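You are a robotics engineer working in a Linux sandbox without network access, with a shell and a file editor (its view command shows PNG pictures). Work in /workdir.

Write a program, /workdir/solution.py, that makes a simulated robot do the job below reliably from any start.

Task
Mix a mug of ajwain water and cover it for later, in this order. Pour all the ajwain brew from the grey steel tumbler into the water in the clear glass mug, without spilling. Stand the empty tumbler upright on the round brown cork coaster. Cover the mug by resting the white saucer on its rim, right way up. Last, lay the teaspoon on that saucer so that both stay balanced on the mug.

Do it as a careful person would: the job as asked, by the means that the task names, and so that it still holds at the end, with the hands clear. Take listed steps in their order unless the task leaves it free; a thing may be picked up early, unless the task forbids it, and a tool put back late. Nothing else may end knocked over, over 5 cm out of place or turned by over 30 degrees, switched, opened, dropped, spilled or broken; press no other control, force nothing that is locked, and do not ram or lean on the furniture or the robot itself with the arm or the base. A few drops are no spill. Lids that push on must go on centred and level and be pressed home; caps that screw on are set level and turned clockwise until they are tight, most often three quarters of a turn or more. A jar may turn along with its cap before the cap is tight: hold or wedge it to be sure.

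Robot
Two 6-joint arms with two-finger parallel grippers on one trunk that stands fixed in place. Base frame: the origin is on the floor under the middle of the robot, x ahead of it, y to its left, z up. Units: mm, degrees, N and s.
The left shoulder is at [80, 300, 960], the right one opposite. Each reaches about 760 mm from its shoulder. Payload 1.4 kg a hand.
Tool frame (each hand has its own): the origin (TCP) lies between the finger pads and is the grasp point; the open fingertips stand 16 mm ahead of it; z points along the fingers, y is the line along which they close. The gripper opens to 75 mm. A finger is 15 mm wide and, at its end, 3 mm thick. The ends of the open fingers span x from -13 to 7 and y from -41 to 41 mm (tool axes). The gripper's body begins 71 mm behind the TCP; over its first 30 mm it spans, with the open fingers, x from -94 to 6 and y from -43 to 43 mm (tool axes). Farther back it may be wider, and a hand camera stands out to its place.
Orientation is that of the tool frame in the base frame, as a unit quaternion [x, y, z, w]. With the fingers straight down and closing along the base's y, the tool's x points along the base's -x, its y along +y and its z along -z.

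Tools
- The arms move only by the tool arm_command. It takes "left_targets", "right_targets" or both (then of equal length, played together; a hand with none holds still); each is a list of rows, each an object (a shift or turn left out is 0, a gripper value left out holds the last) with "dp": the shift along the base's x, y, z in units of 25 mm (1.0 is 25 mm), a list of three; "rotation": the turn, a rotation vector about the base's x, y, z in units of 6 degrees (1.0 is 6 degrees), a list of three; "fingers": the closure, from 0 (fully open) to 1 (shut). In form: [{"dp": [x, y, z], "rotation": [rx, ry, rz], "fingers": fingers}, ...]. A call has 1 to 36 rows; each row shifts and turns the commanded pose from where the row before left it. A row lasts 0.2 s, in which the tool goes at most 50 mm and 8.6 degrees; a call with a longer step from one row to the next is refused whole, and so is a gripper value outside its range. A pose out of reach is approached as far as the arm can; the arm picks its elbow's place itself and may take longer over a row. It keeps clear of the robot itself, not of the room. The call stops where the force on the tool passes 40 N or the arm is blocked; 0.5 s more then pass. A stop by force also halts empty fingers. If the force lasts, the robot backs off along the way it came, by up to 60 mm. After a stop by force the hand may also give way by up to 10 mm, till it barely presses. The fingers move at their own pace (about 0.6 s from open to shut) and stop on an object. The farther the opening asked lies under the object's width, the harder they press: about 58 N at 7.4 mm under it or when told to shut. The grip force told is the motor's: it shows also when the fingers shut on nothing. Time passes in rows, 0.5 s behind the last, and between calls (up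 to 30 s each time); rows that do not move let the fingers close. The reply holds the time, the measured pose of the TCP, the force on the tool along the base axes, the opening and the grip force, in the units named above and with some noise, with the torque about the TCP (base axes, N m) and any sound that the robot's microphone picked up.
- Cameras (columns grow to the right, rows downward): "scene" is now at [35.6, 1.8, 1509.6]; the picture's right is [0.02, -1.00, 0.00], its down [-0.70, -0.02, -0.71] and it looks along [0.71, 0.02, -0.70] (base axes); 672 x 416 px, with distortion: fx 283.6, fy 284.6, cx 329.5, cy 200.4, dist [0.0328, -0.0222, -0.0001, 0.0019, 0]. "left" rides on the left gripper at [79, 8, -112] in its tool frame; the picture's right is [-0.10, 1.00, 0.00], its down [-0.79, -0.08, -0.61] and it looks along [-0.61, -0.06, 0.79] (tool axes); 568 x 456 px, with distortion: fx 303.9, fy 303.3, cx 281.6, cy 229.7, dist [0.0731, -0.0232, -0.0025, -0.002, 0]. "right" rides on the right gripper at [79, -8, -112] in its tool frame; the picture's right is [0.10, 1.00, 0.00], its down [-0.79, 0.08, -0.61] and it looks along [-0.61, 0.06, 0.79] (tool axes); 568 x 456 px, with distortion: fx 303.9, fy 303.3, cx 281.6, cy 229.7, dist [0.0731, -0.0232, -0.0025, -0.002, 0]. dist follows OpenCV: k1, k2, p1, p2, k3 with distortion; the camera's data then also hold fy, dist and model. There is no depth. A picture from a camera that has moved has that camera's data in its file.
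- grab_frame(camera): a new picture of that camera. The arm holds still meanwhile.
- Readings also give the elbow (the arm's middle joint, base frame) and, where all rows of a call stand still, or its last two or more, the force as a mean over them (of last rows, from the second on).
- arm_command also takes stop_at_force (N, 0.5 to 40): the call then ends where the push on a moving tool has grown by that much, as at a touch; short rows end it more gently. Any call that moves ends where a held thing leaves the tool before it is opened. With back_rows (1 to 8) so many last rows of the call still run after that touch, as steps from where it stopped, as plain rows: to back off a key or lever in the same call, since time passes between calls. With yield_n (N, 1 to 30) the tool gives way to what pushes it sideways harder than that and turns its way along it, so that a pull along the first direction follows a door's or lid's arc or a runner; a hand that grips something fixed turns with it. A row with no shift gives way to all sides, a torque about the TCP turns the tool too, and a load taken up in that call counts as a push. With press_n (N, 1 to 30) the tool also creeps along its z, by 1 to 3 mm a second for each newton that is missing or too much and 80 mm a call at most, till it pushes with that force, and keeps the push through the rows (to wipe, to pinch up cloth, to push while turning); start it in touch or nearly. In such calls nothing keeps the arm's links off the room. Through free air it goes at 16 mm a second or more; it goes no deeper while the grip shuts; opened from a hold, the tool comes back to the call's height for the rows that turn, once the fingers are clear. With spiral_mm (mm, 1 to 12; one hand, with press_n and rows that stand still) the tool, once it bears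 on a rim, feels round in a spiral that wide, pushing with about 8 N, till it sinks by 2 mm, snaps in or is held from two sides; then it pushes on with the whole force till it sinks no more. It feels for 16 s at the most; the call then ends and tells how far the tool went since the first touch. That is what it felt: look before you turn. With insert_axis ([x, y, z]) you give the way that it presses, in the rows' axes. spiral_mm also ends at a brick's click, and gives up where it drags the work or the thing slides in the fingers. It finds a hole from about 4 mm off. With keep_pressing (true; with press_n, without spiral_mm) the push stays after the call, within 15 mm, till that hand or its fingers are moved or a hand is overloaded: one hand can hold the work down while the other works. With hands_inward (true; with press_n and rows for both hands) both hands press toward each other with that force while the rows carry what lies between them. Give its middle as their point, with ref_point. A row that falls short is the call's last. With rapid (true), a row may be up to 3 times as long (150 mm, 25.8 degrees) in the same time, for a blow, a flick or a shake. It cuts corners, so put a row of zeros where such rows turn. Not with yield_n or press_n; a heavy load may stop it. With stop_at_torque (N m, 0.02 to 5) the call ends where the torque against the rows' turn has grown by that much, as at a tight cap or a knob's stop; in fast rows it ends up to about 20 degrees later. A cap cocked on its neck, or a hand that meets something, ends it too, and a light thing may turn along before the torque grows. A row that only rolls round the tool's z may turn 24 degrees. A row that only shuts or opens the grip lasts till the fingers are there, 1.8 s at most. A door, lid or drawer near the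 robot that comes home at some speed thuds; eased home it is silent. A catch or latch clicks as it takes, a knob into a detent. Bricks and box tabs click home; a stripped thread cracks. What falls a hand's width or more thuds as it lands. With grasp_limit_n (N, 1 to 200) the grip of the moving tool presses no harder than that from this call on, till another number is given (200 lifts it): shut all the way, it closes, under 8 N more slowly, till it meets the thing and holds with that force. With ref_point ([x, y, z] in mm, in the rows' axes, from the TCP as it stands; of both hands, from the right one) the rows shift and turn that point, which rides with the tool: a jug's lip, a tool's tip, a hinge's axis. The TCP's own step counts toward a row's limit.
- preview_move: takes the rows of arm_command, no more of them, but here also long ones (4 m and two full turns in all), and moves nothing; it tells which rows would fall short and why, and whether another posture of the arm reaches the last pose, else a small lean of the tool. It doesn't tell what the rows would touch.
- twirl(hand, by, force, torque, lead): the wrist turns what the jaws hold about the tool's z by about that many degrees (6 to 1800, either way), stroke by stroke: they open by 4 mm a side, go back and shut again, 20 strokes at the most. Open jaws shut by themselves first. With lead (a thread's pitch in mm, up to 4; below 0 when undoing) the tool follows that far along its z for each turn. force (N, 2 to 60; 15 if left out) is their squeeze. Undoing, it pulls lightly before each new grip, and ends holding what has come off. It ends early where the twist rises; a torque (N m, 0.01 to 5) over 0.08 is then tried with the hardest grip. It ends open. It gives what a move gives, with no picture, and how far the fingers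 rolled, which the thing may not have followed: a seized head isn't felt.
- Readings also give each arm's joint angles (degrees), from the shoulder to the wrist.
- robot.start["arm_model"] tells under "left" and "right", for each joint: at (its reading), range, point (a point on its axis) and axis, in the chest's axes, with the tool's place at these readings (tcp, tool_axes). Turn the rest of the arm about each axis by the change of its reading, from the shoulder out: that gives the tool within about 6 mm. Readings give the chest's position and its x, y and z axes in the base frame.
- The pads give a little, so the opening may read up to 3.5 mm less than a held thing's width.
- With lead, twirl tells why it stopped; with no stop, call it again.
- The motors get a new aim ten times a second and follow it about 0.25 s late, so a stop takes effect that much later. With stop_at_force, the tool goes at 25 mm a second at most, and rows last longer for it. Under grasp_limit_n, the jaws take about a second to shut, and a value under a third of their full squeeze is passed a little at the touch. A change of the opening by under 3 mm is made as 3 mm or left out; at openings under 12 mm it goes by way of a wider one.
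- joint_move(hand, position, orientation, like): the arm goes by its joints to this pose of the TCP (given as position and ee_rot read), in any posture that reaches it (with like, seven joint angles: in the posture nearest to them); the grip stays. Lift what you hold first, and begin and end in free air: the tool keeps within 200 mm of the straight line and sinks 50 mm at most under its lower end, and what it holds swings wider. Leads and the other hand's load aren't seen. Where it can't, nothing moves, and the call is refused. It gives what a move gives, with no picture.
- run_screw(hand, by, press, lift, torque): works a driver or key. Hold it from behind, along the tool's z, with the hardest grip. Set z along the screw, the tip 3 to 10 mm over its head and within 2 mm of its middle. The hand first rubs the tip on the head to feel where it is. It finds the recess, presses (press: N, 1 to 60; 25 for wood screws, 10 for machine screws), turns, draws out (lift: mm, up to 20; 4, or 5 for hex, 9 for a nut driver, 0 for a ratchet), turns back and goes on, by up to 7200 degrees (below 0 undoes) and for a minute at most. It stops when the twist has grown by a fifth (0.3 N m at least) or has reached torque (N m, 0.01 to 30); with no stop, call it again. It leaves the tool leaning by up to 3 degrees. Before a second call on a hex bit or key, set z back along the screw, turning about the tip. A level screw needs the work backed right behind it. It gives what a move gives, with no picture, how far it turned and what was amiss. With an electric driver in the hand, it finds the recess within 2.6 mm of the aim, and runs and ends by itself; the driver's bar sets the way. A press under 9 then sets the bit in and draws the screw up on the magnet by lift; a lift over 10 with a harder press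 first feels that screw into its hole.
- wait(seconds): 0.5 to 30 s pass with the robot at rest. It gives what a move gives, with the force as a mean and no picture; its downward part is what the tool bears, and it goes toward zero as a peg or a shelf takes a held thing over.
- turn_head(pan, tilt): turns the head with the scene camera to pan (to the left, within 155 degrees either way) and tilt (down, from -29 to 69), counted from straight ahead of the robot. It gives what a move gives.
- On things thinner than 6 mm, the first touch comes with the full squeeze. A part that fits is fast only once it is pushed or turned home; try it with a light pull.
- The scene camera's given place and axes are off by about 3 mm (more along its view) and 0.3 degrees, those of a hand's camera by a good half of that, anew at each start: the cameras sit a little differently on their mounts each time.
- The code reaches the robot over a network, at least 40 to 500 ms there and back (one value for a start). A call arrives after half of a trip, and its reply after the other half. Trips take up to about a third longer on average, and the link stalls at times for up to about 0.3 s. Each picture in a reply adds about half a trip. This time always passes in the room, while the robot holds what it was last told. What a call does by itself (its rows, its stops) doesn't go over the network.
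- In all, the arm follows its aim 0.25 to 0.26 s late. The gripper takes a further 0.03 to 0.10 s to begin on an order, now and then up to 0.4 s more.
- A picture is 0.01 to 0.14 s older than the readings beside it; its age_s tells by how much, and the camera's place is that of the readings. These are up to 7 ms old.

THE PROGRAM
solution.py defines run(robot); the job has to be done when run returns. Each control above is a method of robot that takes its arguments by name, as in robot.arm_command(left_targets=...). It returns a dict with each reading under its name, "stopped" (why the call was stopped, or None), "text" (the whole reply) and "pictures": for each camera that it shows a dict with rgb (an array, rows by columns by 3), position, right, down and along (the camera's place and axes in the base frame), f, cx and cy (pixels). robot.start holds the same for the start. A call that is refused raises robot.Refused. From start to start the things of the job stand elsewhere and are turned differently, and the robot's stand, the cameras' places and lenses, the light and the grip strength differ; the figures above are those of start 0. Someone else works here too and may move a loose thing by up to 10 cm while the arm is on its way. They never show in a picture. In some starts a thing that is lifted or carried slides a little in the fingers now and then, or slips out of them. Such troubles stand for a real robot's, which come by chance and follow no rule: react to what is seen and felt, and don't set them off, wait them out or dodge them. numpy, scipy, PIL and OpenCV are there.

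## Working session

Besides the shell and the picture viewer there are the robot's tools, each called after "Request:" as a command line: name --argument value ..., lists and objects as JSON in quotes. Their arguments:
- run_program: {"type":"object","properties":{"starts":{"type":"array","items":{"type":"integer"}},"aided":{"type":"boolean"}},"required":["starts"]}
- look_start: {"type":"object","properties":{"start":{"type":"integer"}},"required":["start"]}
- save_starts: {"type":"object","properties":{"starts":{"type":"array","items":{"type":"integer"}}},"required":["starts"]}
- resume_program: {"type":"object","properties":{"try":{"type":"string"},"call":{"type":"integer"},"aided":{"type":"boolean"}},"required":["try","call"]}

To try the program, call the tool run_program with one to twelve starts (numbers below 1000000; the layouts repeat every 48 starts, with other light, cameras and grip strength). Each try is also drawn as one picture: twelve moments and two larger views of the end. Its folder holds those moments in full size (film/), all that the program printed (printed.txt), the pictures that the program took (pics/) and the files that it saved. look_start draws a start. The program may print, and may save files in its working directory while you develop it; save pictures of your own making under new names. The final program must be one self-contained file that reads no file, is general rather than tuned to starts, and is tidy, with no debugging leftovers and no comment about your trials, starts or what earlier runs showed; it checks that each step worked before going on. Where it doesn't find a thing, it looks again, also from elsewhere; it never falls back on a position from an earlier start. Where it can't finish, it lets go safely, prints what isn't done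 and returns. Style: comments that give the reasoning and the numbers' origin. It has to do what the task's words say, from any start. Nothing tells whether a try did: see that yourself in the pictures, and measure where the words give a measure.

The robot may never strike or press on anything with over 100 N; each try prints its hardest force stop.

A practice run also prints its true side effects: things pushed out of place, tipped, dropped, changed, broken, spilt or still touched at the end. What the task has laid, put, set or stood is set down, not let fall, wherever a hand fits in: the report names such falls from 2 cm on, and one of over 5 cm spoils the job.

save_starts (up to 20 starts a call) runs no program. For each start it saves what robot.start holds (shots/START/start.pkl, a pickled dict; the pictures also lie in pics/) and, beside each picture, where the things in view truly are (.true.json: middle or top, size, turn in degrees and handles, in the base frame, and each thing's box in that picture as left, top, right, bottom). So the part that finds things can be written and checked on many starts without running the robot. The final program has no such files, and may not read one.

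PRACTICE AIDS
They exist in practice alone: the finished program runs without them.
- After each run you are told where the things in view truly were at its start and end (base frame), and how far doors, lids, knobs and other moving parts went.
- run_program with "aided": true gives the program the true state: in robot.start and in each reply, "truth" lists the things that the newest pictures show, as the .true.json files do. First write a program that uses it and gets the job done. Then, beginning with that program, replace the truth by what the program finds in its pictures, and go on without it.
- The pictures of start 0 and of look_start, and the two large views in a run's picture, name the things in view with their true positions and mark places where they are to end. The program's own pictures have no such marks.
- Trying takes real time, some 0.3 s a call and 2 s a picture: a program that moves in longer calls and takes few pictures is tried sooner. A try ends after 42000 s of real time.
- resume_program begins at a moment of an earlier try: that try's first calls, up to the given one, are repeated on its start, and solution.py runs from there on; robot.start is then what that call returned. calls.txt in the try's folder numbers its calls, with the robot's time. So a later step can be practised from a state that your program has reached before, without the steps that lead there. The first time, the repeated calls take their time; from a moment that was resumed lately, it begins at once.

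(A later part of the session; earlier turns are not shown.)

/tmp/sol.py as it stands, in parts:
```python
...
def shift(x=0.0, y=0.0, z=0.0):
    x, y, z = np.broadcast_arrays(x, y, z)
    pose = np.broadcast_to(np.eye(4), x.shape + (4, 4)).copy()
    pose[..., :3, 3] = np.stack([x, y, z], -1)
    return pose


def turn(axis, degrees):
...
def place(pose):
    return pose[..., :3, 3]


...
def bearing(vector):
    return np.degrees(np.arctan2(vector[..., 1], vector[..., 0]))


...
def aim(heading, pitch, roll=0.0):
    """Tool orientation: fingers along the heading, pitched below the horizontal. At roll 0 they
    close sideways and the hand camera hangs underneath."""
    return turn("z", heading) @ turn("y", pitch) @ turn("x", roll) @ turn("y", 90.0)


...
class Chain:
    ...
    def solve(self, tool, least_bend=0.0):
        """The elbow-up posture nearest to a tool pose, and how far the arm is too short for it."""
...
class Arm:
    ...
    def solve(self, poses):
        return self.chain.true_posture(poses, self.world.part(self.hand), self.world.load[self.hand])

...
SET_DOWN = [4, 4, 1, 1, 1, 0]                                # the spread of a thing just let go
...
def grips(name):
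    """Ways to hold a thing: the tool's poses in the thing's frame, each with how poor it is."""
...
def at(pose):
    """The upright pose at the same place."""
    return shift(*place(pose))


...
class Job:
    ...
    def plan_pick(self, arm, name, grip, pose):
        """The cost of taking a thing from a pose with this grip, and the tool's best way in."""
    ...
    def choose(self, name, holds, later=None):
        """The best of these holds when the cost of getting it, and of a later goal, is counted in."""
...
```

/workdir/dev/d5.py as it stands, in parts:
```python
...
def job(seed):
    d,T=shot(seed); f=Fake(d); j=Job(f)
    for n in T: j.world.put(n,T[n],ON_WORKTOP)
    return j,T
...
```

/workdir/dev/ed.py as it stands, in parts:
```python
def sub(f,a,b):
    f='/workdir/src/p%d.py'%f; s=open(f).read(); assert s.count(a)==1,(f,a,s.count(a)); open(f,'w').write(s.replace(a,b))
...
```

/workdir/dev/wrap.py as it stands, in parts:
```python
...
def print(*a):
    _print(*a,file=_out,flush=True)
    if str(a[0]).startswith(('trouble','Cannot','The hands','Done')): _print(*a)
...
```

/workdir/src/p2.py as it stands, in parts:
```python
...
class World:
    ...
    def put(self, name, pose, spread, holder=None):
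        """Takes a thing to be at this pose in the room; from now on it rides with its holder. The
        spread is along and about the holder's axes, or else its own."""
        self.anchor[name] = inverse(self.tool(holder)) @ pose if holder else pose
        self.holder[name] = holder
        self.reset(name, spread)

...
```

```bash
cd /workdir && sed -n 1,260p src/p4.py
```

```text
# ---------------------------------------------------------------- how things are held and moved

WEIGHT = {"tumbler": 1.4, "saucer": 1.7, "teaspoon": 0.2}
EMPTY_TUMBLER = 0.8
SQUEEZE = {"tumbler": 18, "saucer": 50, "teaspoon": 40}
JAWS = {"tumbler": OPEN, "saucer": 22, "teaspoon": 30}       # opening on the way in and out
LEAST_WIDTH = {"tumbler": 50, "saucer": 0.6, "teaspoon": 0.6}
MOST_WIDTH = {"tumbler": 72, "saucer": 10, "teaspoon": 14}
# To where the fingers withdraw, and from where they come in, in the tool frame. As far as the arm's reach
# allows, the hand comes to the teaspoon steeper than it grips, so that its camera looks down on it.
WITHDRAW = {"tumbler": shift(14, 0, -61), "saucer": shift(0, 0, -45), "teaspoon": shift(-25, 0, -40)}
APPROACHES = {name: pose[None] for name, pose in WITHDRAW.items()}
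APPROACHES["teaspoon"] = shift([-30, -20, -5], 0, [-35, -55, -65]) @ turn("y", np.array([22.0, 12, 0]))
# How far a thing may shift and swivel in the fingers, along and about the tool's axes.
IN_HAND = {"tumbler": [3, 1, 3, 1.5, 4, 1.5], "saucer": [3, 1.5, 3, 5, 3, 2], "teaspoon": [0] * 6}
SET_DOWN = [4, 4, 1, 1, 1, 0]                                # the spread of a thing just let go
RELAY = 60                                                   # the cost of setting a thing down for a new grip
CENTRED = {"tumbler": 28, "saucer": 14, "teaspoon": 110}     # how far each may sit from its base's middle
TRIES, ATTEMPTS = 8, 4


def grips(name):
    """Ways to hold a thing: the tool's poses in the thing's frame, each with how poor it is."""
    if name == "tumbler":
        # From the side, with its axis 12 mm beyond the TCP so that the fingers pass behind the lip. A
        # flatter hand reaches farther, but must grip higher to keep its camera off the worktop.
        return zip(shift(-12, 0, [58, 62, 68, 68]) @ aim(0, np.array([22.0, 18, 14, 20])), [0, 10, 40, 40])
    if name == "saucer":
        # By the rim, along its slope, the lower fingertip just over the worktop.
        return zip(shift(-73, 0, 20) @ aim(0, 28, np.array([90.0, -90])), [0, 0])
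    # By the edges of the handle, from behind or from over the bowl, the fingertips on the worktop. Toward
    # the bowl the handle stands higher, and so lies deeper between the pads.
    x, heading, pitch = grid([-45, -25, -5, 10], [0, 180], [39, 50, 70])
    tips = 16 * np.sin(np.radians(pitch)) + 7 * np.cos(np.radians(pitch))
    return zip(shift(x, 0, tips) @ turn("z", heading) @ shift(-6) @ aim(0, pitch),
               np.interp(x, [-45, -25, -5, 10], [35, 10, 0, 5]) + np.abs(pitch - 50) / 5)


def at(pose):
    """The upright pose at the same place."""
    return shift(*place(pose))


def leaning(name, poses, degrees):
    """Poses in which a thing stands on the edge of its foot, tipped toward its x or back."""
    foot = {"tumbler": 26, "saucer": 40, "teaspoon": 60}[name]
    return shift(0, 0, foot * np.abs(np.sin(np.radians(degrees)))) @ poses @ turn("y", degrees)


TILTS = np.array([0.0, 13, 25, 35, 45, 53, 60, 68, 75, 83, 90, 98, 106])


def pouring(height):
    """The tumbler's poses over the mug, as it tips toward x about its lip. The lip sinks and comes in
    as the wall below it swings clear; it stays short of the middle, as the stream runs forward."""
    inward = np.interp(TILTS, [0, 25, 45, 53, 75], [-85, -58, -28, -19, -12])
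    over = np.interp(TILTS, [45, 60, 75], [20, 8, 0])
    return shift(inward, 0, 90 + height + over) @ turn("y", TILTS) @ shift(-37, 0, -93)


class Job:
    def __init__(self, robot):
        self.robot, self.world = robot, World(robot.start)
        self.arms = {hand: Arm(robot, self.world, hand) for hand in SIDES}
        self.weight, self.hidden, self.pours = dict(WEIGHT), set(), 0

    # ------------------------------------------------------------ looking

    def picture(self, camera):
        return self.world.develop(camera, self.robot.grab_frame(camera=camera)["pictures"][camera])

    def look(self, camera, sought=(), anywhere=False):
        """Takes a picture and follows every known thing in it; tells which were seen. It searches for the
        sought things, and in the wide view of the head for all that are not where they were."""
        world, picture = self.world, self.picture(camera)
        seen = {name: world.check(picture, name) for name in DRUMS if name in world.anchor}
        for name in DRUMS:
            missed = name in sought and not seen.get(name) or camera == "scene" and seen.get(name) is False
            if missed and not world.holder.get(name):
                seen[name] = world.find(picture, name, anywhere)
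        return seen

    def park(self, *arms):
        """Takes empty hands out of the way and out of the head's view."""
        for arm in arms or self.arms.values():
            home = shift(220, 480 * SIDES[arm.hand], 1050) @ aim(48 * SIDES[arm.hand], 75)
            if not arm.held and length(place(arm.pose) - place(home)) > 40:
                arm.travel(home)

    def other(self, arm):
        return next(other for other in self.arms.values() if other is not arm)

    def search(self, *names):
        """Finds things anywhere: with the head, turned several ways, and then with the hand cameras."""
        missing = list(names)

        def done(camera, anywhere=True):
            seen = self.look(camera, missing, anywhere)
            missing[:] = [name for name in missing if not seen[name]]
            return not missing

        self.park()
        if done("scene", anywhere=False):
            return
        for pan, tilt in ((0, 48), (22, 44), (-22, 44), (0, 62)):
            self.robot.turn_head(pan=pan, tilt=tilt)
            if done("scene"):
                break
        self.robot.turn_head(pan=0, tilt=48)
        for arm in self.arms.values():
            for (out, pitch), heading in itertools.product(((330, 85), (430, 75)), (-10, -45, 15)):
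                if missing and not arm.held:         # from high enough to pass over whatever is not yet found
                    arm.travel(shift(*arm.chain.base) @ turn("z", heading * SIDES[arm.hand])
                               @ shift(out, 0, 110) @ aim(0, pitch))
                    done(arm.hand)
            self.park(arm)
        if missing:
            raise Trouble("cannot find the " + " and the ".join(missing))

    def in_place(self, name, arm):
        """Looks for a thing that the arm is about to work on. Tells whether it still is where it was."""
        before = place(self.world.pose(name))
        seen = [self.look(camera, [name])[name] for camera in ("scene", arm.hand)]
        if not any(seen):                            # the arm is in the way: the other hand takes a look
            helper = self.other(arm)
            for pitch in (40, 65):
                if not any(seen) and self.view(helper, name, pitch, distance=220):
                    seen.append(self.look(helper.hand, [name])[name])
            self.park(helper)
        if not any(seen) and name in self.hidden:    # it was there all the same when last hidden like this
            self.hidden.remove(name)
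            return True
        if not any(seen):
            arm.travel(shift(*arm.chain.base) @ turn("z", 25 * SIDES[arm.hand]) @ shift(330, 0, 130)
                       @ turn("z", -arm.heading(arm.pose)) @ inverse(at(arm.pose)) @ arm.pose, 20)
            self.search(name)
        still = length(place(self.world.pose(name)) - before) < (18 if name == "teaspoon" else 8)
        if still and not any(seen):
            self.hidden.add(name)
        return still and any(seen)

    def view(self, arm, name, pitch, roll=0, distance=130):
        """Points the fingers, and so the hand camera, at a thing from some way off, if there is room."""
        world = self.world
        target = at(world.pose(name)) @ shift(0, 0, HEIGHT[name])
        swing, steeper, less, farther = grid([-45, -30, -15, 0, 15, 30, 45], [-25, -15, -8, 0, 10, 20],
                                             [0, 0.5] if roll else [0], [0, 40, 80, 130, 200, 280])
        poses = target @ aim(arm.heading(target) + swing, pitch + steeper, roll * (1 - less))
        poses = poses @ shift(0, 0, -distance - farther)
        cost = np.abs(swing) / 2 + np.abs(steeper) + 60 * less + farther / 5
        cost[place(poses)[:, 2] < COUNTER + 70] = np.inf
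        points, other_arm = carry(world.pose(name), hull(name)[::3]), arm.other_arm()

        def hidden(pose):
            sight = np.linspace(points, place(pose[0] @ world.seat[arm.hand]), 20)[1:]
            blocked = other_arm.query(sight, distance_upper_bound=30)[0] < 20
            for other in set(world.anchor) - {name}:
                blocked |= world.gap(other, sight) < -2
            return 200 * blocked.any(0).mean()

        index = arm.best(poses[:, None], cost, room=60, extra=hidden, other_arm=other_arm)[1]
        if index is not None:
            arm.travel(poses[index])
        return index is not None

    def survey(self):
        """Finds the things; some views of them in different postures then tell each arm's errors."""
        for arm in self.arms.values():               # a hand may begin below the worktop's edge
            if place(arm.pose)[2] < 1000:
                arm.line(shift(0, 0, 1030 - place(arm.pose)[2]) @ arm.pose, 25)
        self.robot.turn_head(pan=0, tilt=48)
        self.search(*DRUMS)
        for arm in self.arms.values():
            far_first = sorted(("saucer", "coaster", "tumbler", "mug"),
                               key=lambda name: -length(place(self.world.pose(name)) - arm.chain.base))
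            for name, pitch, roll in zip(far_first, (35, 45, 45, 60), (0, 70, -70, 0)):
                if self.view(arm, name, pitch, roll) and not self.look(arm.hand)[name]:
                    self.look("scene")
            self.park(arm)
            self.look("scene")

    # ------------------------------------------------------------ goals
    # A set of goals is a function of the arm. It gives many sequences of the thing's poses, the cost of
    # each, and how they are to be tested for room.

    def over_mug(self, arm):
        mug = at(self.world.pose("mug"))
        swing, spin, sense, height = grid(np.arange(-60, 61, 10), [50, 60, 70, 80, 90, 100], [1, -1], [16, 24, 34, 46])
        toward = arm.heading(mug) + swing - sense * spin
        poses = (mug @ turn("z", toward))[:, None] @ pouring(height[:, None]) @ turn("z", sense * spin)[:, None]
        poses = np.concatenate([poses[:, :1] @ shift(-80), poses], 1)      # from here its camera sees the mug
        # Tipping away from the robot keeps the tumbler off what stands behind the mug.
        cost = height - 16 + np.abs(swing) / 6 + np.abs(spin - 80) / 3 + 25 * np.maximum(-np.cos(np.radians(toward)), 0)
        cost += 12 * (sense == SIDES[arm.hand])        # from its own side the arm hides less
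        return poses, cost, dict(room=12, opening=66)

    def on_coaster(self, arm):
        coaster = at(self.world.pose("coaster"))
        swing, short, tip = grid(np.arange(-60, 61, 4), np.arange(0, 25, 4), np.arange(-12, 13, 3))
        down = coaster @ turn("z", arm.heading(coaster)) @ shift(-short, 0, 6) @ turn("z", swing)
        down = leaning("tumbler", down, tip)
        cost = np.abs(swing) / 6 + short * (1.5 + short / 4) + 2 * np.abs(tip) + tip ** 2 / 4
        return np.stack([shift(0, 0, 20) @ down @ shift(-60), down], 1), cost, dict(room=20, opening=OPEN, skip=["coaster"])

    def on_mug(self, arm):
        mug = at(self.world.pose("mug"))
        swing = np.arange(-90.0, 91, 5)
        down = mug @ turn("z", arm.heading(mug) + swing) @ shift(0, 0, 89)
        return np.stack([down @ shift(-10, 0, 25), down], 1), np.abs(swing) / 6, dict(room=6, opening=10, skip=["mug"])

    def on_saucer(self, arm):
        saucer = at(self.world.pose("saucer"))
        yaw, short, along, tip = grid(np.arange(0, 360, 10), [0, 8, 16], [0, -10, -20, -32, -44],
                                      [-12, -8, -4, 0, 4, 8, 14])
        heading = turn("z", arm.heading(saucer))
        down = heading @ shift(-short) @ turn("z", yaw) @ shift(along) @ turn("y", tip)
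        # Down until handle or bowl meets the dish. The other end then has a little way to fall.
        x = np.arange(-72, 70, 4)
        underside = carry(down, place(shift(x, 0, np.interp(x, [-72, -45, 5, 48, 70], [1, 3, 11, 0, 6]))))
        over = underside[..., 2] - np.interp(length(underside[..., :2]), *DISH)
        fall = over[:, x > 25].min(1) - over.min(1) + (over[:, x < 0].min(1) - over.min(1)) / 2
        cost = short / 2 + np.abs(along + 10) / 3 + (length(place(down)) / 6) ** 2 + 1.5 * fall
        down = saucer @ shift(0, 0, 1 - over.min(1)) @ down
        start = saucer @ heading @ shift(-15, 0, 22) @ inverse(saucer @ heading) @ down
        return np.stack([start, down], 1), cost, dict(room=10, opening=20, skip=["saucer", "mug"])

    def aside(self, name, taker=None, grip=None):
        """Goals on the worktop between the arms, from where the taker can pick the thing with that grip."""
        x, y, yaw, tip = grid([500, 530, 560], np.arange(-210, 211, 30), np.arange(0, 360, 15), [0, 6, 12])
        down = shift(x, y, COUNTER) @ turn("z", yaw)
        cost = (x - 500) / 10 + np.abs(y) / 15 + 4 * tip
        if taker:
            alike = 3 if name == "teaspoon" else 72  # a round thing is the same whichever way it is turned
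            cost += np.repeat([self.plan_pick(taker, name, grip, pose)[0] for pose in down[::alike]], alike)
        down = leaning(name, down, tip)
        return lambda arm: (np.stack([shift(0, 0, 25) @ down, down], 1), cost, dict(room=40, opening=JAWS[name]))

    # ------------------------------------------------------------ planning

    def plan_pick(self, arm, name, grip, pose):
        """The cost of taking a thing from a pose with this grip, and the tool's best way in."""
        if name == "teaspoon":                       # the closing fingers turn it their way
            swing = np.arange(-30.0, 31, 10)
            tools = at(pose) @ turn("z", bearing(pose[:3, 0])) @ at(grip) @ turn("z", swing) @ inverse(at(grip)) @ grip
            cost = np.abs(swing) * 1.5
        else:
            swing = np.arange(-90.0, 91, 5)
            tools, cost = at(pose) @ turn("z", arm.heading(pose) + swing) @ grip, np.abs(swing) / 6
        ways = np.vstack([np.stack([tools @ approach, tools], 1) for approach in APPROACHES[name]])
        cost = np.concatenate([cost + 12 * rank for rank in range(len(APPROACHES[name]))])
        cost, index = arm.best(ways, cost, opening=JAWS[name], skip=[name])
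        return cost, None if index is None else ways[index]

    def plan_goal(self, arm, name, grip, goals):
        """The cost of the best of the goals with this grip, and that goal."""
        poses, costs, how = goals(arm)
        cost, index = arm.best(poses @ grip, costs, grip=(name, inverse(grip)), **how)
        return cost, None if index is None else poses[index]
```

```bash
cd /workdir && sed -n 260,490p src/p4.py; cat dev/d8.py dev/d5.py dev/sim.py dev/simall.sh dev/mk.sh dev/wrap.py dev/wrap2.py
```

```text
        return cost, None if index is None else poses[index]

    def plan_held(self, arm, goals):
        cost, goal = self.plan_goal(arm, arm.held, inverse(self.world.grip(arm.held)), goals)
        return cost, arm, goal

    def holds(self, name, goals):
        """Each arm and grip with the cost of taking the thing to the goals with it, the best first."""
        options = [(poor + self.plan_goal(arm, name, grip, goals)[0], arm, grip)
                   for arm in self.arms.values() for grip, poor in grips(name)]
        return sorted(options, key=lambda option: option[0])

    def choose(self, name, holds, later=None):
        """The best of these holds when the cost of getting it, and of a later goal, is counted in."""
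        best = np.inf, None, None
        for cost, arm, grip in holds:
            if cost < best[0]:
                cost += self.plan_pick(arm, name, grip, self.world.pose(name))[0]
                if later:
                    cost += min(self.plan_goal(arm, name, grip, later)[0], RELAY)
                if cost < best[0]:
                    best = cost, arm, grip
        return best

    def fetch(self, name, goals, later=None):
        """Gets a thing into a hand that can take it to the goals, if need be by setting it down for a
        new grip. Gives that arm and the best goal."""
        for _ in range(TRIES):
            holder, holds = self.arms.get(self.world.holder[name]), self.holds(name, goals)
            ideal = holds[0][0]
            cost, arm, way = self.plan_held(holder, goals) if holder else self.choose(name, holds, later)
            relayed = False
            if ideal + RELAY * (2 if later and not holder else 1) < cost:
                aside = self.aside(name, *holds[0][1:])
                relay = self.plan_held(holder, aside) if holder else self.choose(name, self.holds(name, aside))
                relayed = relay[0] + ideal + RELAY < cost
                if relayed:
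                    cost, arm, way = relay
            print("fetch", name, cost, ideal, relayed)
            if not np.isfinite(cost):
                raise Trouble(f"neither arm can take the {name} to its place")
            if not holder:
                self.pick(arm, name, way)
            elif relayed:
                self.hover(arm, way)
                self.set_down(arm, way[-1])
            else:
                return arm, way
        raise Trouble(f"could not get hold of the {name}")

    # ------------------------------------------------------------ handling

    def pick(self, arm, name, grip):
        """Takes a thing. Gives up, with the hand clear, if it has been moved or the grip fails."""
        world = self.world
        self.park(self.other(arm))
        arm.fingers(JAWS[name])
        self.view(arm, name, 60 if name == "teaspoon" else 45, -0.6 * bearing(grip[2, :2] * [-1, 1]))
        if not self.in_place(name, arm):
            return
        way = self.plan_pick(arm, name, grip, world.pose(name))[1]
        if way is None:
            return
        relative = inverse(world.pose(name)) @ way
        arm.travel(way[0])
        if not self.in_place(name, arm):
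            return
        approach, tool = world.pose(name) @ relative
        arm.settle(approach, 4)
        arm.line(tool)
        arm.settle(tool, 2)
        if name == "teaspoon":                       # makes sure that the fingertips are down on the worktop
            arm.line(shift(0, 0, -3) @ tool)
        arm.fingers(0, grasp_limit_n=SQUEEZE[name])
        if not LEAST_WIDTH[name] < arm.opening < MOST_WIDTH[name]:
            return self.let_go(arm, name)
        world.put(name, arm.pose @ inverse(grip), IN_HAND[name], arm.hand)
        world.load[arm.hand] = self.weight[name]
        arm.line(shift(0, 0, 30) @ arm.pose)
        self.check_grip(arm)

    def check_grip(self, arm):
        """Looks how the held thing sits in the fingers now."""
        name = arm.held
        for widen in (1, 2.5):
            self.world.put(name, self.world.pose(name), widen * np.array(IN_HAND[name]), arm.hand)
            if self.look(arm.hand)[name] is not False:
                return
        self.world.put(name, self.world.pose(name), IN_HAND[name], arm.hand)

    def tool_for(self, arm, poses):
        """Where the tool must be for the held thing to have these poses."""
        return poses @ inverse(self.world.grip(arm.held))

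    def hover(self, arm, goal):
        arm.travel(self.tool_for(arm, goal[0]), 20)
        self.check_grip(arm)

    def bring(self, name, goals, base, later=None):
        """Carries a thing to the start of one of the goals at another thing. Gives the arm and that goal."""
        for _ in range(TRIES):
            arm, goal = self.fetch(name, goals, later)
            before = place(self.world.pose(base))
            self.hover(arm, goal)
            if self.in_place(base, arm):
                return arm, shift(*place(self.world.pose(base)) - before) @ goal
        raise Trouble(f"the {base} is never where it was")

    def let_go(self, arm, name):
        arm.fingers(JAWS[name])
        arm.line(arm.pose @ WITHDRAW[name])

    def set_down(self, arm, pose):
        """Lowers the held thing until it rests, lets go and withdraws."""
        name, tool = arm.held, self.tool_for(arm, pose)
        arm.line(shift(0, 0, 8) @ tool)
        arm.settle(shift(0, 0, 8) @ tool, 3.5)
        arm.line(shift(0, 0, -2) @ tool, 4)
        self.world.load[arm.hand] = 0.0
        arm.follow(arm.posture, 4)                   # the arm stops bearing the weight
        self.world.put(name, at(pose) @ turn("z", bearing(pose[:3, 0])), SET_DOWN)
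        self.let_go(arm, name)

    def clear_hands(self):
        """After a slip or a stop: empty hands open, back out the way they point, and park."""
        for arm in self.arms.values():
            if not arm.held and place(arm.pose)[0] > 280:
                arm.fingers(max(arm.opening, JAWS["teaspoon"]))
                arm.line(shift(0, 0, 15) @ arm.pose @ shift(0, 0, -55))
        self.park()

    def give_up(self):
        """Stands whatever is still held on a free spot of the worktop, and takes the hands away."""
        for arm in self.arms.values():
            if arm.held:
                goal = self.plan_held(arm, self.aside(arm.held))[2]
                if goal is None:
                    raise Trouble(f"no free spot for the {arm.held}, which the {arm.hand} hand still holds")
                self.hover(arm, goal)
                self.set_down(arm, goal[-1])
        self.park()

    # ------------------------------------------------------------ the steps

    def pour(self):
        """Tips the tumbler out over the mug, following it in the fingers as it goes."""
        world = self.world
        if not world.holder["tumbler"]:
            self.search("tumbler")
        arm, goal = self.bring("tumbler", self.over_mug, "mug", self.on_coaster)
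        plain_water = world.water_colour(self.picture(arm.hand))

        def move(poses, pace):
            arm.follow(arm.solve(self.tool_for(arm, poses))[0], pace)

        try:
            move(goal[:6], 14)
            for stretch in (goal[6:8], goal[8:11], goal[11:], goal[-1:]):
                self.check_grip(arm)
                world.load[arm.hand] = np.interp(lean(stretch[-1]), [60, 95], [self.weight["tumbler"], EMPTY_TUMBLER])
                move(stretch, 5)
            self.robot.wait(seconds=3)               # the last of it drains
            tipped = lean(world.pose("tumbler"))
            self.weight["tumbler"] = world.load[arm.hand]
        finally:
            if arm.held:                             # back the same way, so that drips still land in the mug
                move(goal[lean(goal) < lean(world.pose("tumbler")) + 1][::-1], 16)
        self.check_grip(arm)
        tinted = length(world.water_colour(self.picture(arm.hand)) - plain_water)
        print("tint", tipped, tinted)
        # The brew tints the water. A tumbler that has been upended over the mug twice is empty anyway.
        self.pours += tipped > 97
        if tipped <= 97 or tinted < 0.04 and self.pours < 2:
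            raise Trouble("the brew has not been seen to go into the mug")

    def rests_on(self, name, base):
        """Looks where a thing is, with the hands out of the way. Tells whether it sits well on its base."""
        world = self.world

        def centred():
            return length((place(world.pose(name)) - place(world.pose(base)))[:2]) < CENTRED[name]

        if name == "teaspoon" and centred():
            self.search(base)
            if world.dark_share(self.picture("scene")) > 0.02:       # it covers a twentieth of the dish
                return True
        self.search(name)
        return centred() and name != "teaspoon"

    def put_on(self, name, goals, base):
        if self.world.holder[name] or not self.rests_on(name, base):
            arm, goal = self.bring(name, goals, base)
            self.set_down(arm, goal[-1])
            if not self.rests_on(name, base):
                raise Trouble(f"the {name} does not sit well on the {base}")

    def insist(self, step):
        """Carries out a step; after trouble it clears the hands and starts that step afresh."""
        for attempts_left in reversed(range(ATTEMPTS)):
            try:
                return step()
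            except (Trouble, self.robot.Refused) as trouble:
                print("trouble:", trouble)
                self.clear_hands()
                if not attempts_left:
                    raise


def run(robot):
    job = Job(robot)
    placing = [("stand the tumbler on the coaster", lambda: job.put_on("tumbler", job.on_coaster, "coaster")),
               ("cover the mug with the saucer", lambda: job.put_on("saucer", job.on_mug, "mug")),
               ("lay the teaspoon on the saucer", lambda: job.put_on("teaspoon", job.on_saucer, "saucer"))]
    steps = [("find the things", job.survey), ("pour the brew into the mug", job.pour)]
    steps += 2 * placing                             # the second round checks that it all still holds
    try:
        while steps:
            job.insist(steps[0][1])
            steps.pop(0)
        print("Done.")
    except (Trouble, robot.Refused) as trouble:
        print(f"Cannot go on: {trouble}. Not done:", "; ".join(dict(steps)))
        try:
            job.give_up()
        except (Trouble, robot.Refused) as trouble:
            print(f"The hands are not clear: {trouble}.")
from d5 import *
for seed in (0,5,17):
    j,T=job(seed); j.park()
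    for arm in j.arms.values():
        for (out, pitch), heading in itertools.product(((330, 85), (430, 75)), (-10, -45, 15)):
            p=shift(*arm.chain.base) @ turn("z", heading * SIDES[arm.hand])@ shift(out, 0, 110) @ aim(0, pitch); print('%.0f'%arm.solve(p)[1],end=' '); arm.travel(p)
        j.park(arm)
from sim import *
def job(seed):
    d,T=shot(seed); f=Fake(d); j=Job(f)
    for n in T: j.world.put(n,T[n],ON_WORKTOP)
    return j,T
if __name__=='__main__':
  for seed in (22,24):
    j,T=job(seed); w=j.world; w.put('saucer',at(T['mug'])@shift(0,0,89),SET_DOWN); w.put('tumbler',at(T['coaster'])@shift(0,0,6),SET_DOWN)
    for h,arm in j.arms.items():
        print(seed,h,length((place(T['mug'])-arm.chain.base)[:2]))
        poses,costs,how=j.on_saucer(arm)
        for k,(g,poor) in enumerate(grips('teaspoon')):
            q,sl=arm.solve(poses@g); i=sl.min(1).argmax()
            if sl.min(1).max()>-12: print('  ',k,'slack %.1f'%sl.min(1).max(),q[i,1].round(),'n',(sl.min(1)>.3).sum(),arm.gaps(q[i],grip=('teaspoon',inverse(g)),opening=20,skip=['saucer','mug']).min(0).round(),'pick %.0f'%j.plan_pick(arm,'teaspoon',g,T['teaspoon'])[0])
"""offline: perfect arms, no pictures; exercises the planning on the saved layouts"""
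import lib; from lib import *
import traceback
class Fake:
    class Refused(Exception): pass
    def __init__(s,start): s.start=start; s.cmd={h:read_pose(start,h) for h in SIDES}; s.w={h:75. for h in SIDES}; s.rows=0; s.calls=0; s.want=None
    def rep(s):
        r={'stopped':None}
        for h in SIDES: r[h+'_position']=place(s.cmd[h]); r[h+'_ee_rot']=Rotation.from_matrix(s.cmd[h][:3,:3]).as_quat(); r[h+'_grip_width']=s.w[h]
        return r
    def arm_command(s,left_targets=None,right_targets=None,**k):
        h='left' if left_targets else 'right'; rows=left_targets or right_targets; assert len(rows)<=36,len(rows); s.calls+=1; s.rows+=len(rows)
        for row in rows:
            dp=25*np.array(row.get('dp',[0,0,0])); ro=6*np.array(row.get('rotation',[0,0,0])); assert length(dp)<50 and length(ro)<8.6,(dp,ro)
            p=place(s.cmd[h])+dp; s.cmd[h]=nudge(np.r_[0,0,0,ro])@s.cmd[h]; s.cmd[h][:3,3]=p
            if 'fingers' in row: s.w[h]=75*(1-row['fingers']) or {'tumbler':64.5,'saucer':3,'teaspoon':6}[s.want]
        return s.rep()
    def wait(s,**k): return s.rep()
    def joint_move(s,**k): return s.rep()
    def turn_head(s,**k): return s.rep()
lib.ATTEMPTS=1
Arm.STICTION=Arm.STICTION*0; Arm.SOFTNESS=Arm.SOFTNESS*0
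_sd=Job.set_down; _pick=Job.pick; _hover=Job.hover
def go(seed,move=None):
    d,T=shot(seed); f=Fake(d); out=[]
    if move: move(T)
    def look(self,camera,sought=(),anywhere=False):
        for name in sought:
            if name not in self.world.anchor: self.world.put(name,T[name],ON_WORKTOP)
        return {n:True for n in DRUMS}
    Job.look=look; Job.picture=lambda *a:None; World.water_colour=lambda *a:np.full(2,np.nan); World.dark_share=lambda *a:1
    def pick(self,arm,name,grip):
        f.want=name; g=np.argmin([abs(g-grip).sum() for g,_ in grips(name)]); out.append('%s:%s%d'%(name[:3],arm.hand[0].upper(),g)); return _pick(self,arm,name,grip)
    Job.pick=pick
    lib.print=lambda *a: out.append('%.0f%s'%(a[2],'r' if a[4] else '')) if a[0]=='fetch' else a[0]=='tint' or out.append(' '.join(map(str,a)))
    def sd(self,arm,pose):
        n=arm.held; b={'tumbler':'coaster','saucer':'mug','teaspoon':'saucer'}[n]; q,sl=arm.solve(self.tool_for(arm,pose)); off=length((place(pose)-place(self.world.pose(b)))[:2])
        if n!='saucer': out.append('[off %.0f lean %.0f sl %.0f gap %.0f]'%(off,lean(pose),sl,arm.gaps(q[None],opening=JAWS[n],skip=[b,'mug'][:1+(n=='teaspoon')])[0,2:].min()))
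        return _sd(self,arm,pose)
    Job.set_down=sd; World.dark_share=lambda w,p:float(place(w.pose('teaspoon'))[2]>950)
    t=time.time()
    try: run(f)
    except Exception as e: out.append('FAIL '+repr(e)+' @'+'>'.join(fr.name for fr in traceback.extract_tb(e.__traceback__)[2:]))
    print(seed,'%.0fs'%(time.time()-t),f.rows//5,' '.join(out),flush=True)
if __name__=='__main__':
    for s in eval(sys.argv[1]): go(s)
cd /workdir/dev; export OMP_NUM_THREADS=1; python sim.py "$1[0::2]" > /tmp/a.txt & sleep 2; python sim.py "$1[1::2]" > /tmp/b.txt; wait; cat /tmp/a.txt /tmp/b.txt | sort -n | cut -c1-250
cd /workdir; cat src/p1.py src/p2.py src/p3.py src/p4.py dev/wrap.py dev/wrap2.py > solution.py; python -c "import ast;ast.parse(open('solution.py').read())"


# ---- development wrapper
import pickle as _pk, traceback as _tb
np.set_printoptions(precision=1, suppress=True, linewidth=200)
_TN={'saucer':'saucer','coaster':'coaster','tumbler':'steel tumbler','mug':'rim of the glass mug','teaspoon':'teaspoon'}
class _Proxy:
    def __init__(s, r): s.r=r; s.start=r.start; s.Refused=r.Refused; s.log=[]; s.truth=r.start.get('truth',[]); s.clock=0
    def __getattr__(s, k):
        def f(**kw):
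            try: rep=getattr(s.r,k)(**kw)
            except s.r.Refused as e:
                s.log.append((k,kw,('refused',str(e)))); print('REFUSED',k,e); raise
            small={a:b for a,b in rep.items() if a!='pictures'}
            small['pictures']={c:{a:b for a,b in p.items() if a!='rgb'} for c,p in rep.get('pictures',{}).items()}
            s.log.append((k,kw,small)); s.clock=rep.get('clock',s.clock)
            if rep.get('truth'): s.truth=rep['truth']
            extra=[l for l in rep['text'].split('\n') if l.split(':')[0] not in rep and l.strip() and l!='taken']
            if rep['stopped'] or extra: print('   [%d] %s stopped=%s %s'%(len(s.log),k,rep['stopped'],' / '.join(extra)[:300]))
            return rep
        return f
def tr(robot,name):
    for t in robot.truth:
        if t['name']==_TN[name]: return 'true %s tilt %s yaw %s'%(np.array(t.get('centre') or t.get('top')).astype(int),t.get('tilt'),t.get('yaw'))+str({k:v for k,v in t.items() if k not in('name','centre','top','size','yaw','tilt','foot_top_z','box','handles')} or '')
    return name+' not in truth'
_run=run
_out=open('dev.txt','w'); _print=print
def print(*a):
    _print(*a,file=_out,flush=True)
    if str(a[0]).startswith(('trouble','Cannot','The hands','Done')): _print(*a)
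def run(robot):
    p=_Proxy(robot)
    try: _run(p)
    except Exception: print(_tb.format_exc()); _print(_tb.format_exc()[-200:])
    _pk.dump((robot.start,p.log),open('log.pkl','wb'))
def _note(arm, what, name=None, tool=None):
    job=_J[0]; r=job.robot; w=job.world; name=name or arm.held or _J[1]
    if r.truth: r.grab_frame(camera=arm.hand)
    e=''
    if tool is not None:
        e=step_of(arm.pose@inverse(tool)); e[:3]=place(arm.pose)-place(tool); e='err %s'%e
    est=''
    if name in w.anchor: P=w.pose(name); est='%s %.0f'%(place(P@shift(0,0,HEIGHT[name]/2)),lean(P))+(' yaw %.0f'%bearing(P[:3,0]) if name=='teaspoon' else '')
    print('%4d #%d %-7s %s %s w %.1f | est %s | %s'%(r.clock,len(r.log),what,arm.hand[0],e,arm.opening,est,tr(r,name) if r.truth and name else ''))
_J=[None,None]
def _wrap(cls,name,after=None,before=None):
    f=getattr(cls,name)
    def g(self,*a,**k):
        if before: before(self,*a,**k)
        out=f(self,*a,**k)
        if after: after(self,*a,**k)
        return out
    setattr(cls,name,g)
_wrap(Job,'__init__',lambda s,r: _J.__setitem__(0,s))
def _pk0(s,arm,name,grip):
    _J[1]=name; print('PICK',name,arm.hand,np.argmin([abs(g-grip).sum() for g,_ in grips(name)]))
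_wrap(Job,'pick',before=_pk0)
_wrap(Arm,'fingers',lambda s,o,**k: (o==0 or s.world.anchor and _J[1] and length(place(s.pose)-place(s.world.pose(_J[1])))<110) and _note(s,'jaws%d'%o))
_wrap(Arm,'line',lambda s,p,*a: _J[1] and _note(s,'line',None,p))
_wrap(Arm,'settle',lambda s,p,w=0: w<4 and _note(s,'settle',None,p))
_wrap(Job,'set_down',before=lambda s,arm,p: print('SET',arm.held,place(p),'lean %.0f'%lean(p),'pitch %.0f'%(lean(s.tool_for(arm,p))-90)))
_look=Job.look
def _look2(self,camera,sought=(),anywhere=False):
    w=self.world; q={}; chk=w.check; fnd=w.find
    def check(p,n):
        w.last=None; r=chk(p,n)
        if r is not None and n not in q: q[n]='%s%s%s'%(n[:3],'+' if r else '-',('%.2f/%.0f'%w.last) if w.last and (not r or w.last[1]>12 or w.last[0]<.75) else '')
        return r
    def find(p,n,a=False):
        q.setdefault(n,''); b=n in w.anchor and place(w.pose(n)); r=fnd(p,n,a); q[n]+=' find-%s%s'%(n[:3],('=%s'%(place(w.pose(n))-b)[:2] if b is not False else '!') if r else '?'); return r
    w.check=check; w.find=find
    try: out=_look(self,camera,sought,anywhere)
    finally: del w.check, w.find
    o='     #%d %-5s %s'%(len(self.robot.log),camera,' '.join(q.values()))
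    for n in w.anchor:
        if w.holder[n]==camera and out[n]: o+=' d%s'%w.part(n)
    last=self.__dict__.setdefault('_t',{})
    for t in self.robot.truth:
        n=[n for n in _TN if _TN[n]==t['name']]
        if not n: continue
        c=np.array(t.get('centre') or t['top'])
        if n[0] in last and length(c-last[n[0]])>2 and not w.holder.get(n[0]): o+=' MOVED %s %s'%(n[0],c-last[n[0]])
        last[n[0]]=c
        if w.holder.get(n[0]): del last[n[0]]
    print(o); return out
Job.look=_look2
_ds=World.dark_share
def _ds2(w,p):
    v=_ds(w,p); print('dark %.3f'%v); return v
World.dark_share=_ds2
_dev=World.develop; _snap={}
def _develop(w,camera,data):
    _snap[len(_J[0].robot.log)]=(camera,copy.deepcopy({k:getattr(w,k) for k in ('state','cov','posture','opening','load','anchor','holder')})); return _dev(w,camera,data)
World.develop=_develop
_run2=run
def run(robot):
    _run2(robot); _pk.dump(_snap,open('snap.pkl','wb'))
```

```bash
cd /workdir/dev && cat lib.py ed.py && cat > d9.py <<'E'
from d5 import *
for seed in (0,5,17):
    j,T=job(seed)
    for arm in j.arms.values():
        print(seed,arm.hand,arm.chain.base.round(),arm.chain.low.round(),arm.chain.high.round())
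    arm=j.arms['left']
    for up in (110,140):
      for out in (260,300,330,380,430,480):
        print(up,out,[ '%d:%.0f'%(pitch,arm.solve(shift(*arm.chain.base) @ turn("z", -10)@ shift(out, 0, up) @ aim(0, pitch))[1]) for pitch in (45,55,65,75,85)])
E
python d9.py
```

```text
import sys,pickle,time,json,glob,os
src=''.join(open(f'/workdir/src/p{i}.py').read() for i in (1,2,3,4) if os.path.exists(f'/workdir/src/p{i}.py'))
open('/tmp/sol.py','w').write(src)
exec(compile(src,'/tmp/sol.py','exec'))
np.set_printoptions(precision=2,suppress=True,linewidth=200)
TN={'saucer':'saucer','coaster':'coaster','tumbler':'steel tumbler','mug':'rim of the glass mug','teaspoon':'teaspoon'}
def truth(lst):
    T={t['name']:t for t in lst}; o={}
    for n,k in TN.items():
        if k in T:
            c=T[k].get('centre') or T[k]['top']; z=T[k]['foot_top_z'][0] if 'foot_top_z' in T[k] else c[2]-90
            o[n]=shift(c[0],c[1],z)@turn('z',T[k]['yaw'] if n=='teaspoon' else 0)
    return o
def shot(s):
    return pickle.load(open(f'/workdir/shots/{s}/start.pkl','rb')), truth(json.load(open(f'/workdir/shots/{s}/pics/000_scene.true.json'))['things'])
def draw(w,pic,names=None,z=1):
    im=np.clip(255*(pic.rgb[...,::-1]/255)**.7,0,255).astype(np.uint8); im[pic.free<.5]//=2; im[...,0][pic.free<.5]+=30
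    im=cv2.resize(im,None,fx=z,fy=z,interpolation=cv2.INTER_CUBIC)
    for n in names or w.anchor:
        if n=='teaspoon': pts=np.vstack([spoon_handle(0),spoon_bowl(24,16)]); px=pic.pixels(carry(inverse(w.eye(pic))@w.pose(n),pts))
        else: pts,px,_,_=w.project(pic,n,looks(n,place(inverse(w.pose(n))@w.eye(pic))),w.state)
        v=w.visible(pic,n,carry(w.pose(n),pts))
        for p,k in zip(px,v):
            if abs(p).max()<2000: cv2.circle(im,tuple(int(round((a+.5)*z-.5)) for a in p),1,(0,255,0) if k else (0,0,255),-1)
    return im
def mosaic(ims,n,out='/workdir/dev/t.png'):
    h=max(i.shape[0] for i in ims);w=max(i.shape[1] for i in ims)
    ims=[cv2.copyMakeBorder(i,0,h-i.shape[0],0,w-i.shape[1],0) for i in ims]
    while len(ims)%n: ims.append(np.zeros_like(ims[0]))
    cv2.imwrite(out,np.vstack([np.hstack(ims[i:i+n]) for i in range(0,len(ims),n)]))
def load(run):
    """start and calls of a run, with pictures put back"""
    if not os.path.isdir(run): run=glob.glob('/workdir/runs/'+run+'*')[0]
    s,log=pickle.load(open(run+'/log.pkl','rb')); files=sorted(f for f in glob.glob(run+'/pics/*.png') if not os.path.basename(f).startswith('000'))
    for k,kw,r in log:
        if k=='grab_frame':
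            f=files.pop(0); assert f.endswith(kw['camera']+'.png'),f
            r['pictures'][kw['camera']]['rgb']=cv2.imread(f)[...,::-1]; r['file']=os.path.basename(f)[:-4]
    return s,log
def frames(run,names=('saucer','coaster','tumbler','mug')):
    """runs the filter over a run's pictures, things starting from the truth; yields before each picture's fits"""
    s,log=load(run); w=World(s); T=truth(s['truth']); T.update(truth(next(r for k,_,r in log if k=='grab_frame')['truth']))
    for n in T: w.put(n,T[n],[1,1,.3,.1,.1,0])
    for k,kw,r in log:
        if k=='grab_frame':
            pic=w.develop(kw['camera'],r['pictures'][kw['camera']]); yield w,pic,r
            for n in names: w.fit(pic,n)
        elif isinstance(r,dict): w.read(r)
def rectify(w,pic,pose,half=60,lo=-15,hi=110,z=5):
    """view of the vertical plane through a thing, facing the eye"""
    e=place(inverse(pose)@w.eye(pic)); F=pose@turn('z',bearing(-e))
    y,h=np.meshgrid(np.arange(half,-half,-1/z),np.arange(hi,lo,-1/z)); X=np.stack([0*y,y,h],-1)
    uv=pic.pixels(carry(inverse(w.eye(pic))@F,X.reshape(-1,3))).reshape(y.shape+(2,))
    return np.clip(255*(sample(pic.rgb,uv)[...,::-1]/255)**.6,0,255).astype(np.uint8),length(e[:2]),e[2]
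def sub(f,a,b):
    f='/workdir/src/p%d.py'%f; s=open(f).read(); assert s.count(a)==1,(f,a,s.count(a)); open(f,'w').write(s.replace(a,b))
def cut(f,a,b,new):
    f='/workdir/src/p%d.py'%f; s=open(f).read(); assert s.count(a)==1,(f,a,s.count(a)); i=s.index(a); j=s.index(b,i) if b else len(s); open(f,'w').write(s[:i]+new+s[j:])
0 left [ 60. 300. 960.] [-173. -178.   16.  -74.  -88. -118.] [148.  28. 161. 102.  88. 118.]
0 right [  60. -300.  960.] [-148. -178.   16.  -74.  -88. -118.] [173.  28. 161. 102.  88. 118.]
110 260 ['45:37', '55:27', '65:16', '75:6', '85:-4']
110 300 ['45:41', '55:30', '65:18', '75:6', '85:-6']
110 330 ['45:44', '55:31', '65:18', '75:5', '85:-9']
110 380 ['45:46', '55:31', '65:16', '75:-1', '85:-10']
110 430 ['45:46', '55:29', '65:10', '75:-15', '85:-47']
110 480 ['45:43', '55:21', '65:-16', '75:-53', '85:-87']
140 260 ['45:31', '55:20', '65:9', '75:-1', '85:-12']
140 300 ['45:35', '55:23', '65:10', '75:-2', '85:-15']
140 330 ['45:37', '55:24', '65:10', '75:-4', '85:-21']
140 380 ['45:39', '55:24', '65:7', '75:-1', '85:-30']
140 430 ['45:39', '55:21', '65:-1', '75:-36', '85:-67']
140 480 ['45:33', '55:2', '65:-37', '75:-73', '85:-105']
5 left [ 60. 300. 960.] [-173. -178.   16.  -74.  -88. -118.] [148.  28. 161. 102.  88. 118.]
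5 right [  60. -300.  960.] [-148. -178.   16.  -74.  -88. -118.] [173.  28. 161. 102.  88. 118.]
110 260 ['45:37', '55:27', '65:16', '75:6', '85:-4']
110 300 ['45:41', '55:30', '65:18', '75:6', '85:-6']
110 330 ['45:44', '55:31', '65:18', '75:5', '85:-9']
110 380 ['45:46', '55:31', '65:16', '75:-1', '85:-10']
110 430 ['45:46', '55:29', '65:10', '75:-15', '85:-47']
110 480 ['45:43', '55:21', '65:-17', '75:-53', '85:-87']
140 260 ['45:31', '55:20', '65:9', '75:-1', '85:-12']
140 300 ['45:35', '55:23', '65:10', '75:-2', '85:-15']
140 330 ['45:37', '55:24', '65:10', '75:-4', '85:-21']
140 380 ['45:39', '55:24', '65:7', '75:-1', '85:-30']
140 430 ['45:39', '55:21', '65:-1', '75:-36', '85:-67']
140 480 ['45:33', '55:2', '65:-37', '75:-73', '85:-105']
17 left [ 60. 300. 960.] [-173. -178.   16.  -74.  -88. -118.] [148.  28. 161. 102.  88. 118.]
17 right [  60. -300.  960.] [-148. -178.   16.  -74.  -88. -118.] [173.  28. 161. 102.  88. 118.]
110 260 ['45:37', '55:27', '65:16', '75:6', '85:-4']
110 300 ['45:41', '55:29', '65:18', '75:6', '85:-6']
110 330 ['45:44', '55:31', '65:18', '75:5', '85:-9']
110 380 ['45:46', '55:31', '65:16', '75:-1', '85:-10']
110 430 ['45:46', '55:29', '65:10', '75:-15', '85:-47']
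110 480 ['45:43', '55:21', '65:-17', '75:-53', '85:-87']
140 260 ['45:31', '55:20', '65:9', '75:-1', '85:-12']
140 300 ['45:35', '55:23', '65:10', '75:-2', '85:-16']
140 330 ['45:37', '55:24', '65:10', '75:-4', '85:-21']
140 380 ['45:39', '55:24', '65:7', '75:-1', '85:-30']
140 430 ['45:39', '55:21', '65:-1', '75:-36', '85:-67']
140 480 ['45:33', '55:2', '65:-37', '75:-73', '85:-105']
```

```bash
cd /workdir/dev && PYTHONPATH=. python -c "
from ed import *
sub(4,'((330, 85), (430, 75))','((300, 75), (420, 65))')
" && sed -i 's/((330, 85), (430, 75))/((300, 75), (420, 65))/' d8.py && python d8.py; echo; cat > d10.py <<'E'
from d5 import *
for seed in (22,):
    j,T=job(seed); w=j.world; w.put('saucer',at(T['mug'])@shift(0,0,89),SET_DOWN); w.put('tumbler',at(T['coaster'])@shift(0,0,6),SET_DOWN)
    print({n:place(T[n]) for n in T},bearing(T['teaspoon'][:3,0]))
    G=list(grips('teaspoon'))
    idx=lambda g:np.argmin([abs(g-x).sum() for x,_ in G])
    holds=j.holds('teaspoon',j.on_saucer)
    for c,a,g in holds[:14]: print('%.0f'%c,a.hand,idx(g),'pick %.0f'%j.plan_pick(a,'teaspoon',g,T['teaspoon'])[0])
    for c,a,g in holds[:4]:
        aside=j.aside('teaspoon',a,g); r=j.choose('teaspoon',j.holds('teaspoon',aside)); print(c,idx(g),r[0],r[1] and r[1].hand)
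E
python d10.py
```

```text
6 6 6 12 12 12 6 6 6 12 12 12 6 6 6 12 12 12 6 6 6 12 12 12 6 6 6 12 12 12 6 6 6 12 12 12 
{'saucer': array([ 690., -306.,  910.]), 'coaster': array([609., 133., 910.]), 'tumbler': array([471.,  80., 910.]), 'mug': array([748., -61., 910.]), 'teaspoon': array([ 555., -112.,  910.])} -82.0
91 right 6 pick inf
95 right 0 pick inf
115 right 12 pick inf
160 right 18 pick inf
163 right 1 pick inf
164 left 0 pick 38
inf left 1 pick 76
inf left 2 pick inf
inf left 3 pick inf
inf left 4 pick inf
inf left 5 pick inf
inf left 6 pick 41
inf left 7 pick inf
inf left 8 pick inf
91.48805441939315 6 54.46767936688471 left
94.84558466399616 0 54.10382518168638 left
115.01953797052553 12 55.404894496287746 left
160.3432080302999 18 56.300156203833296 left
```

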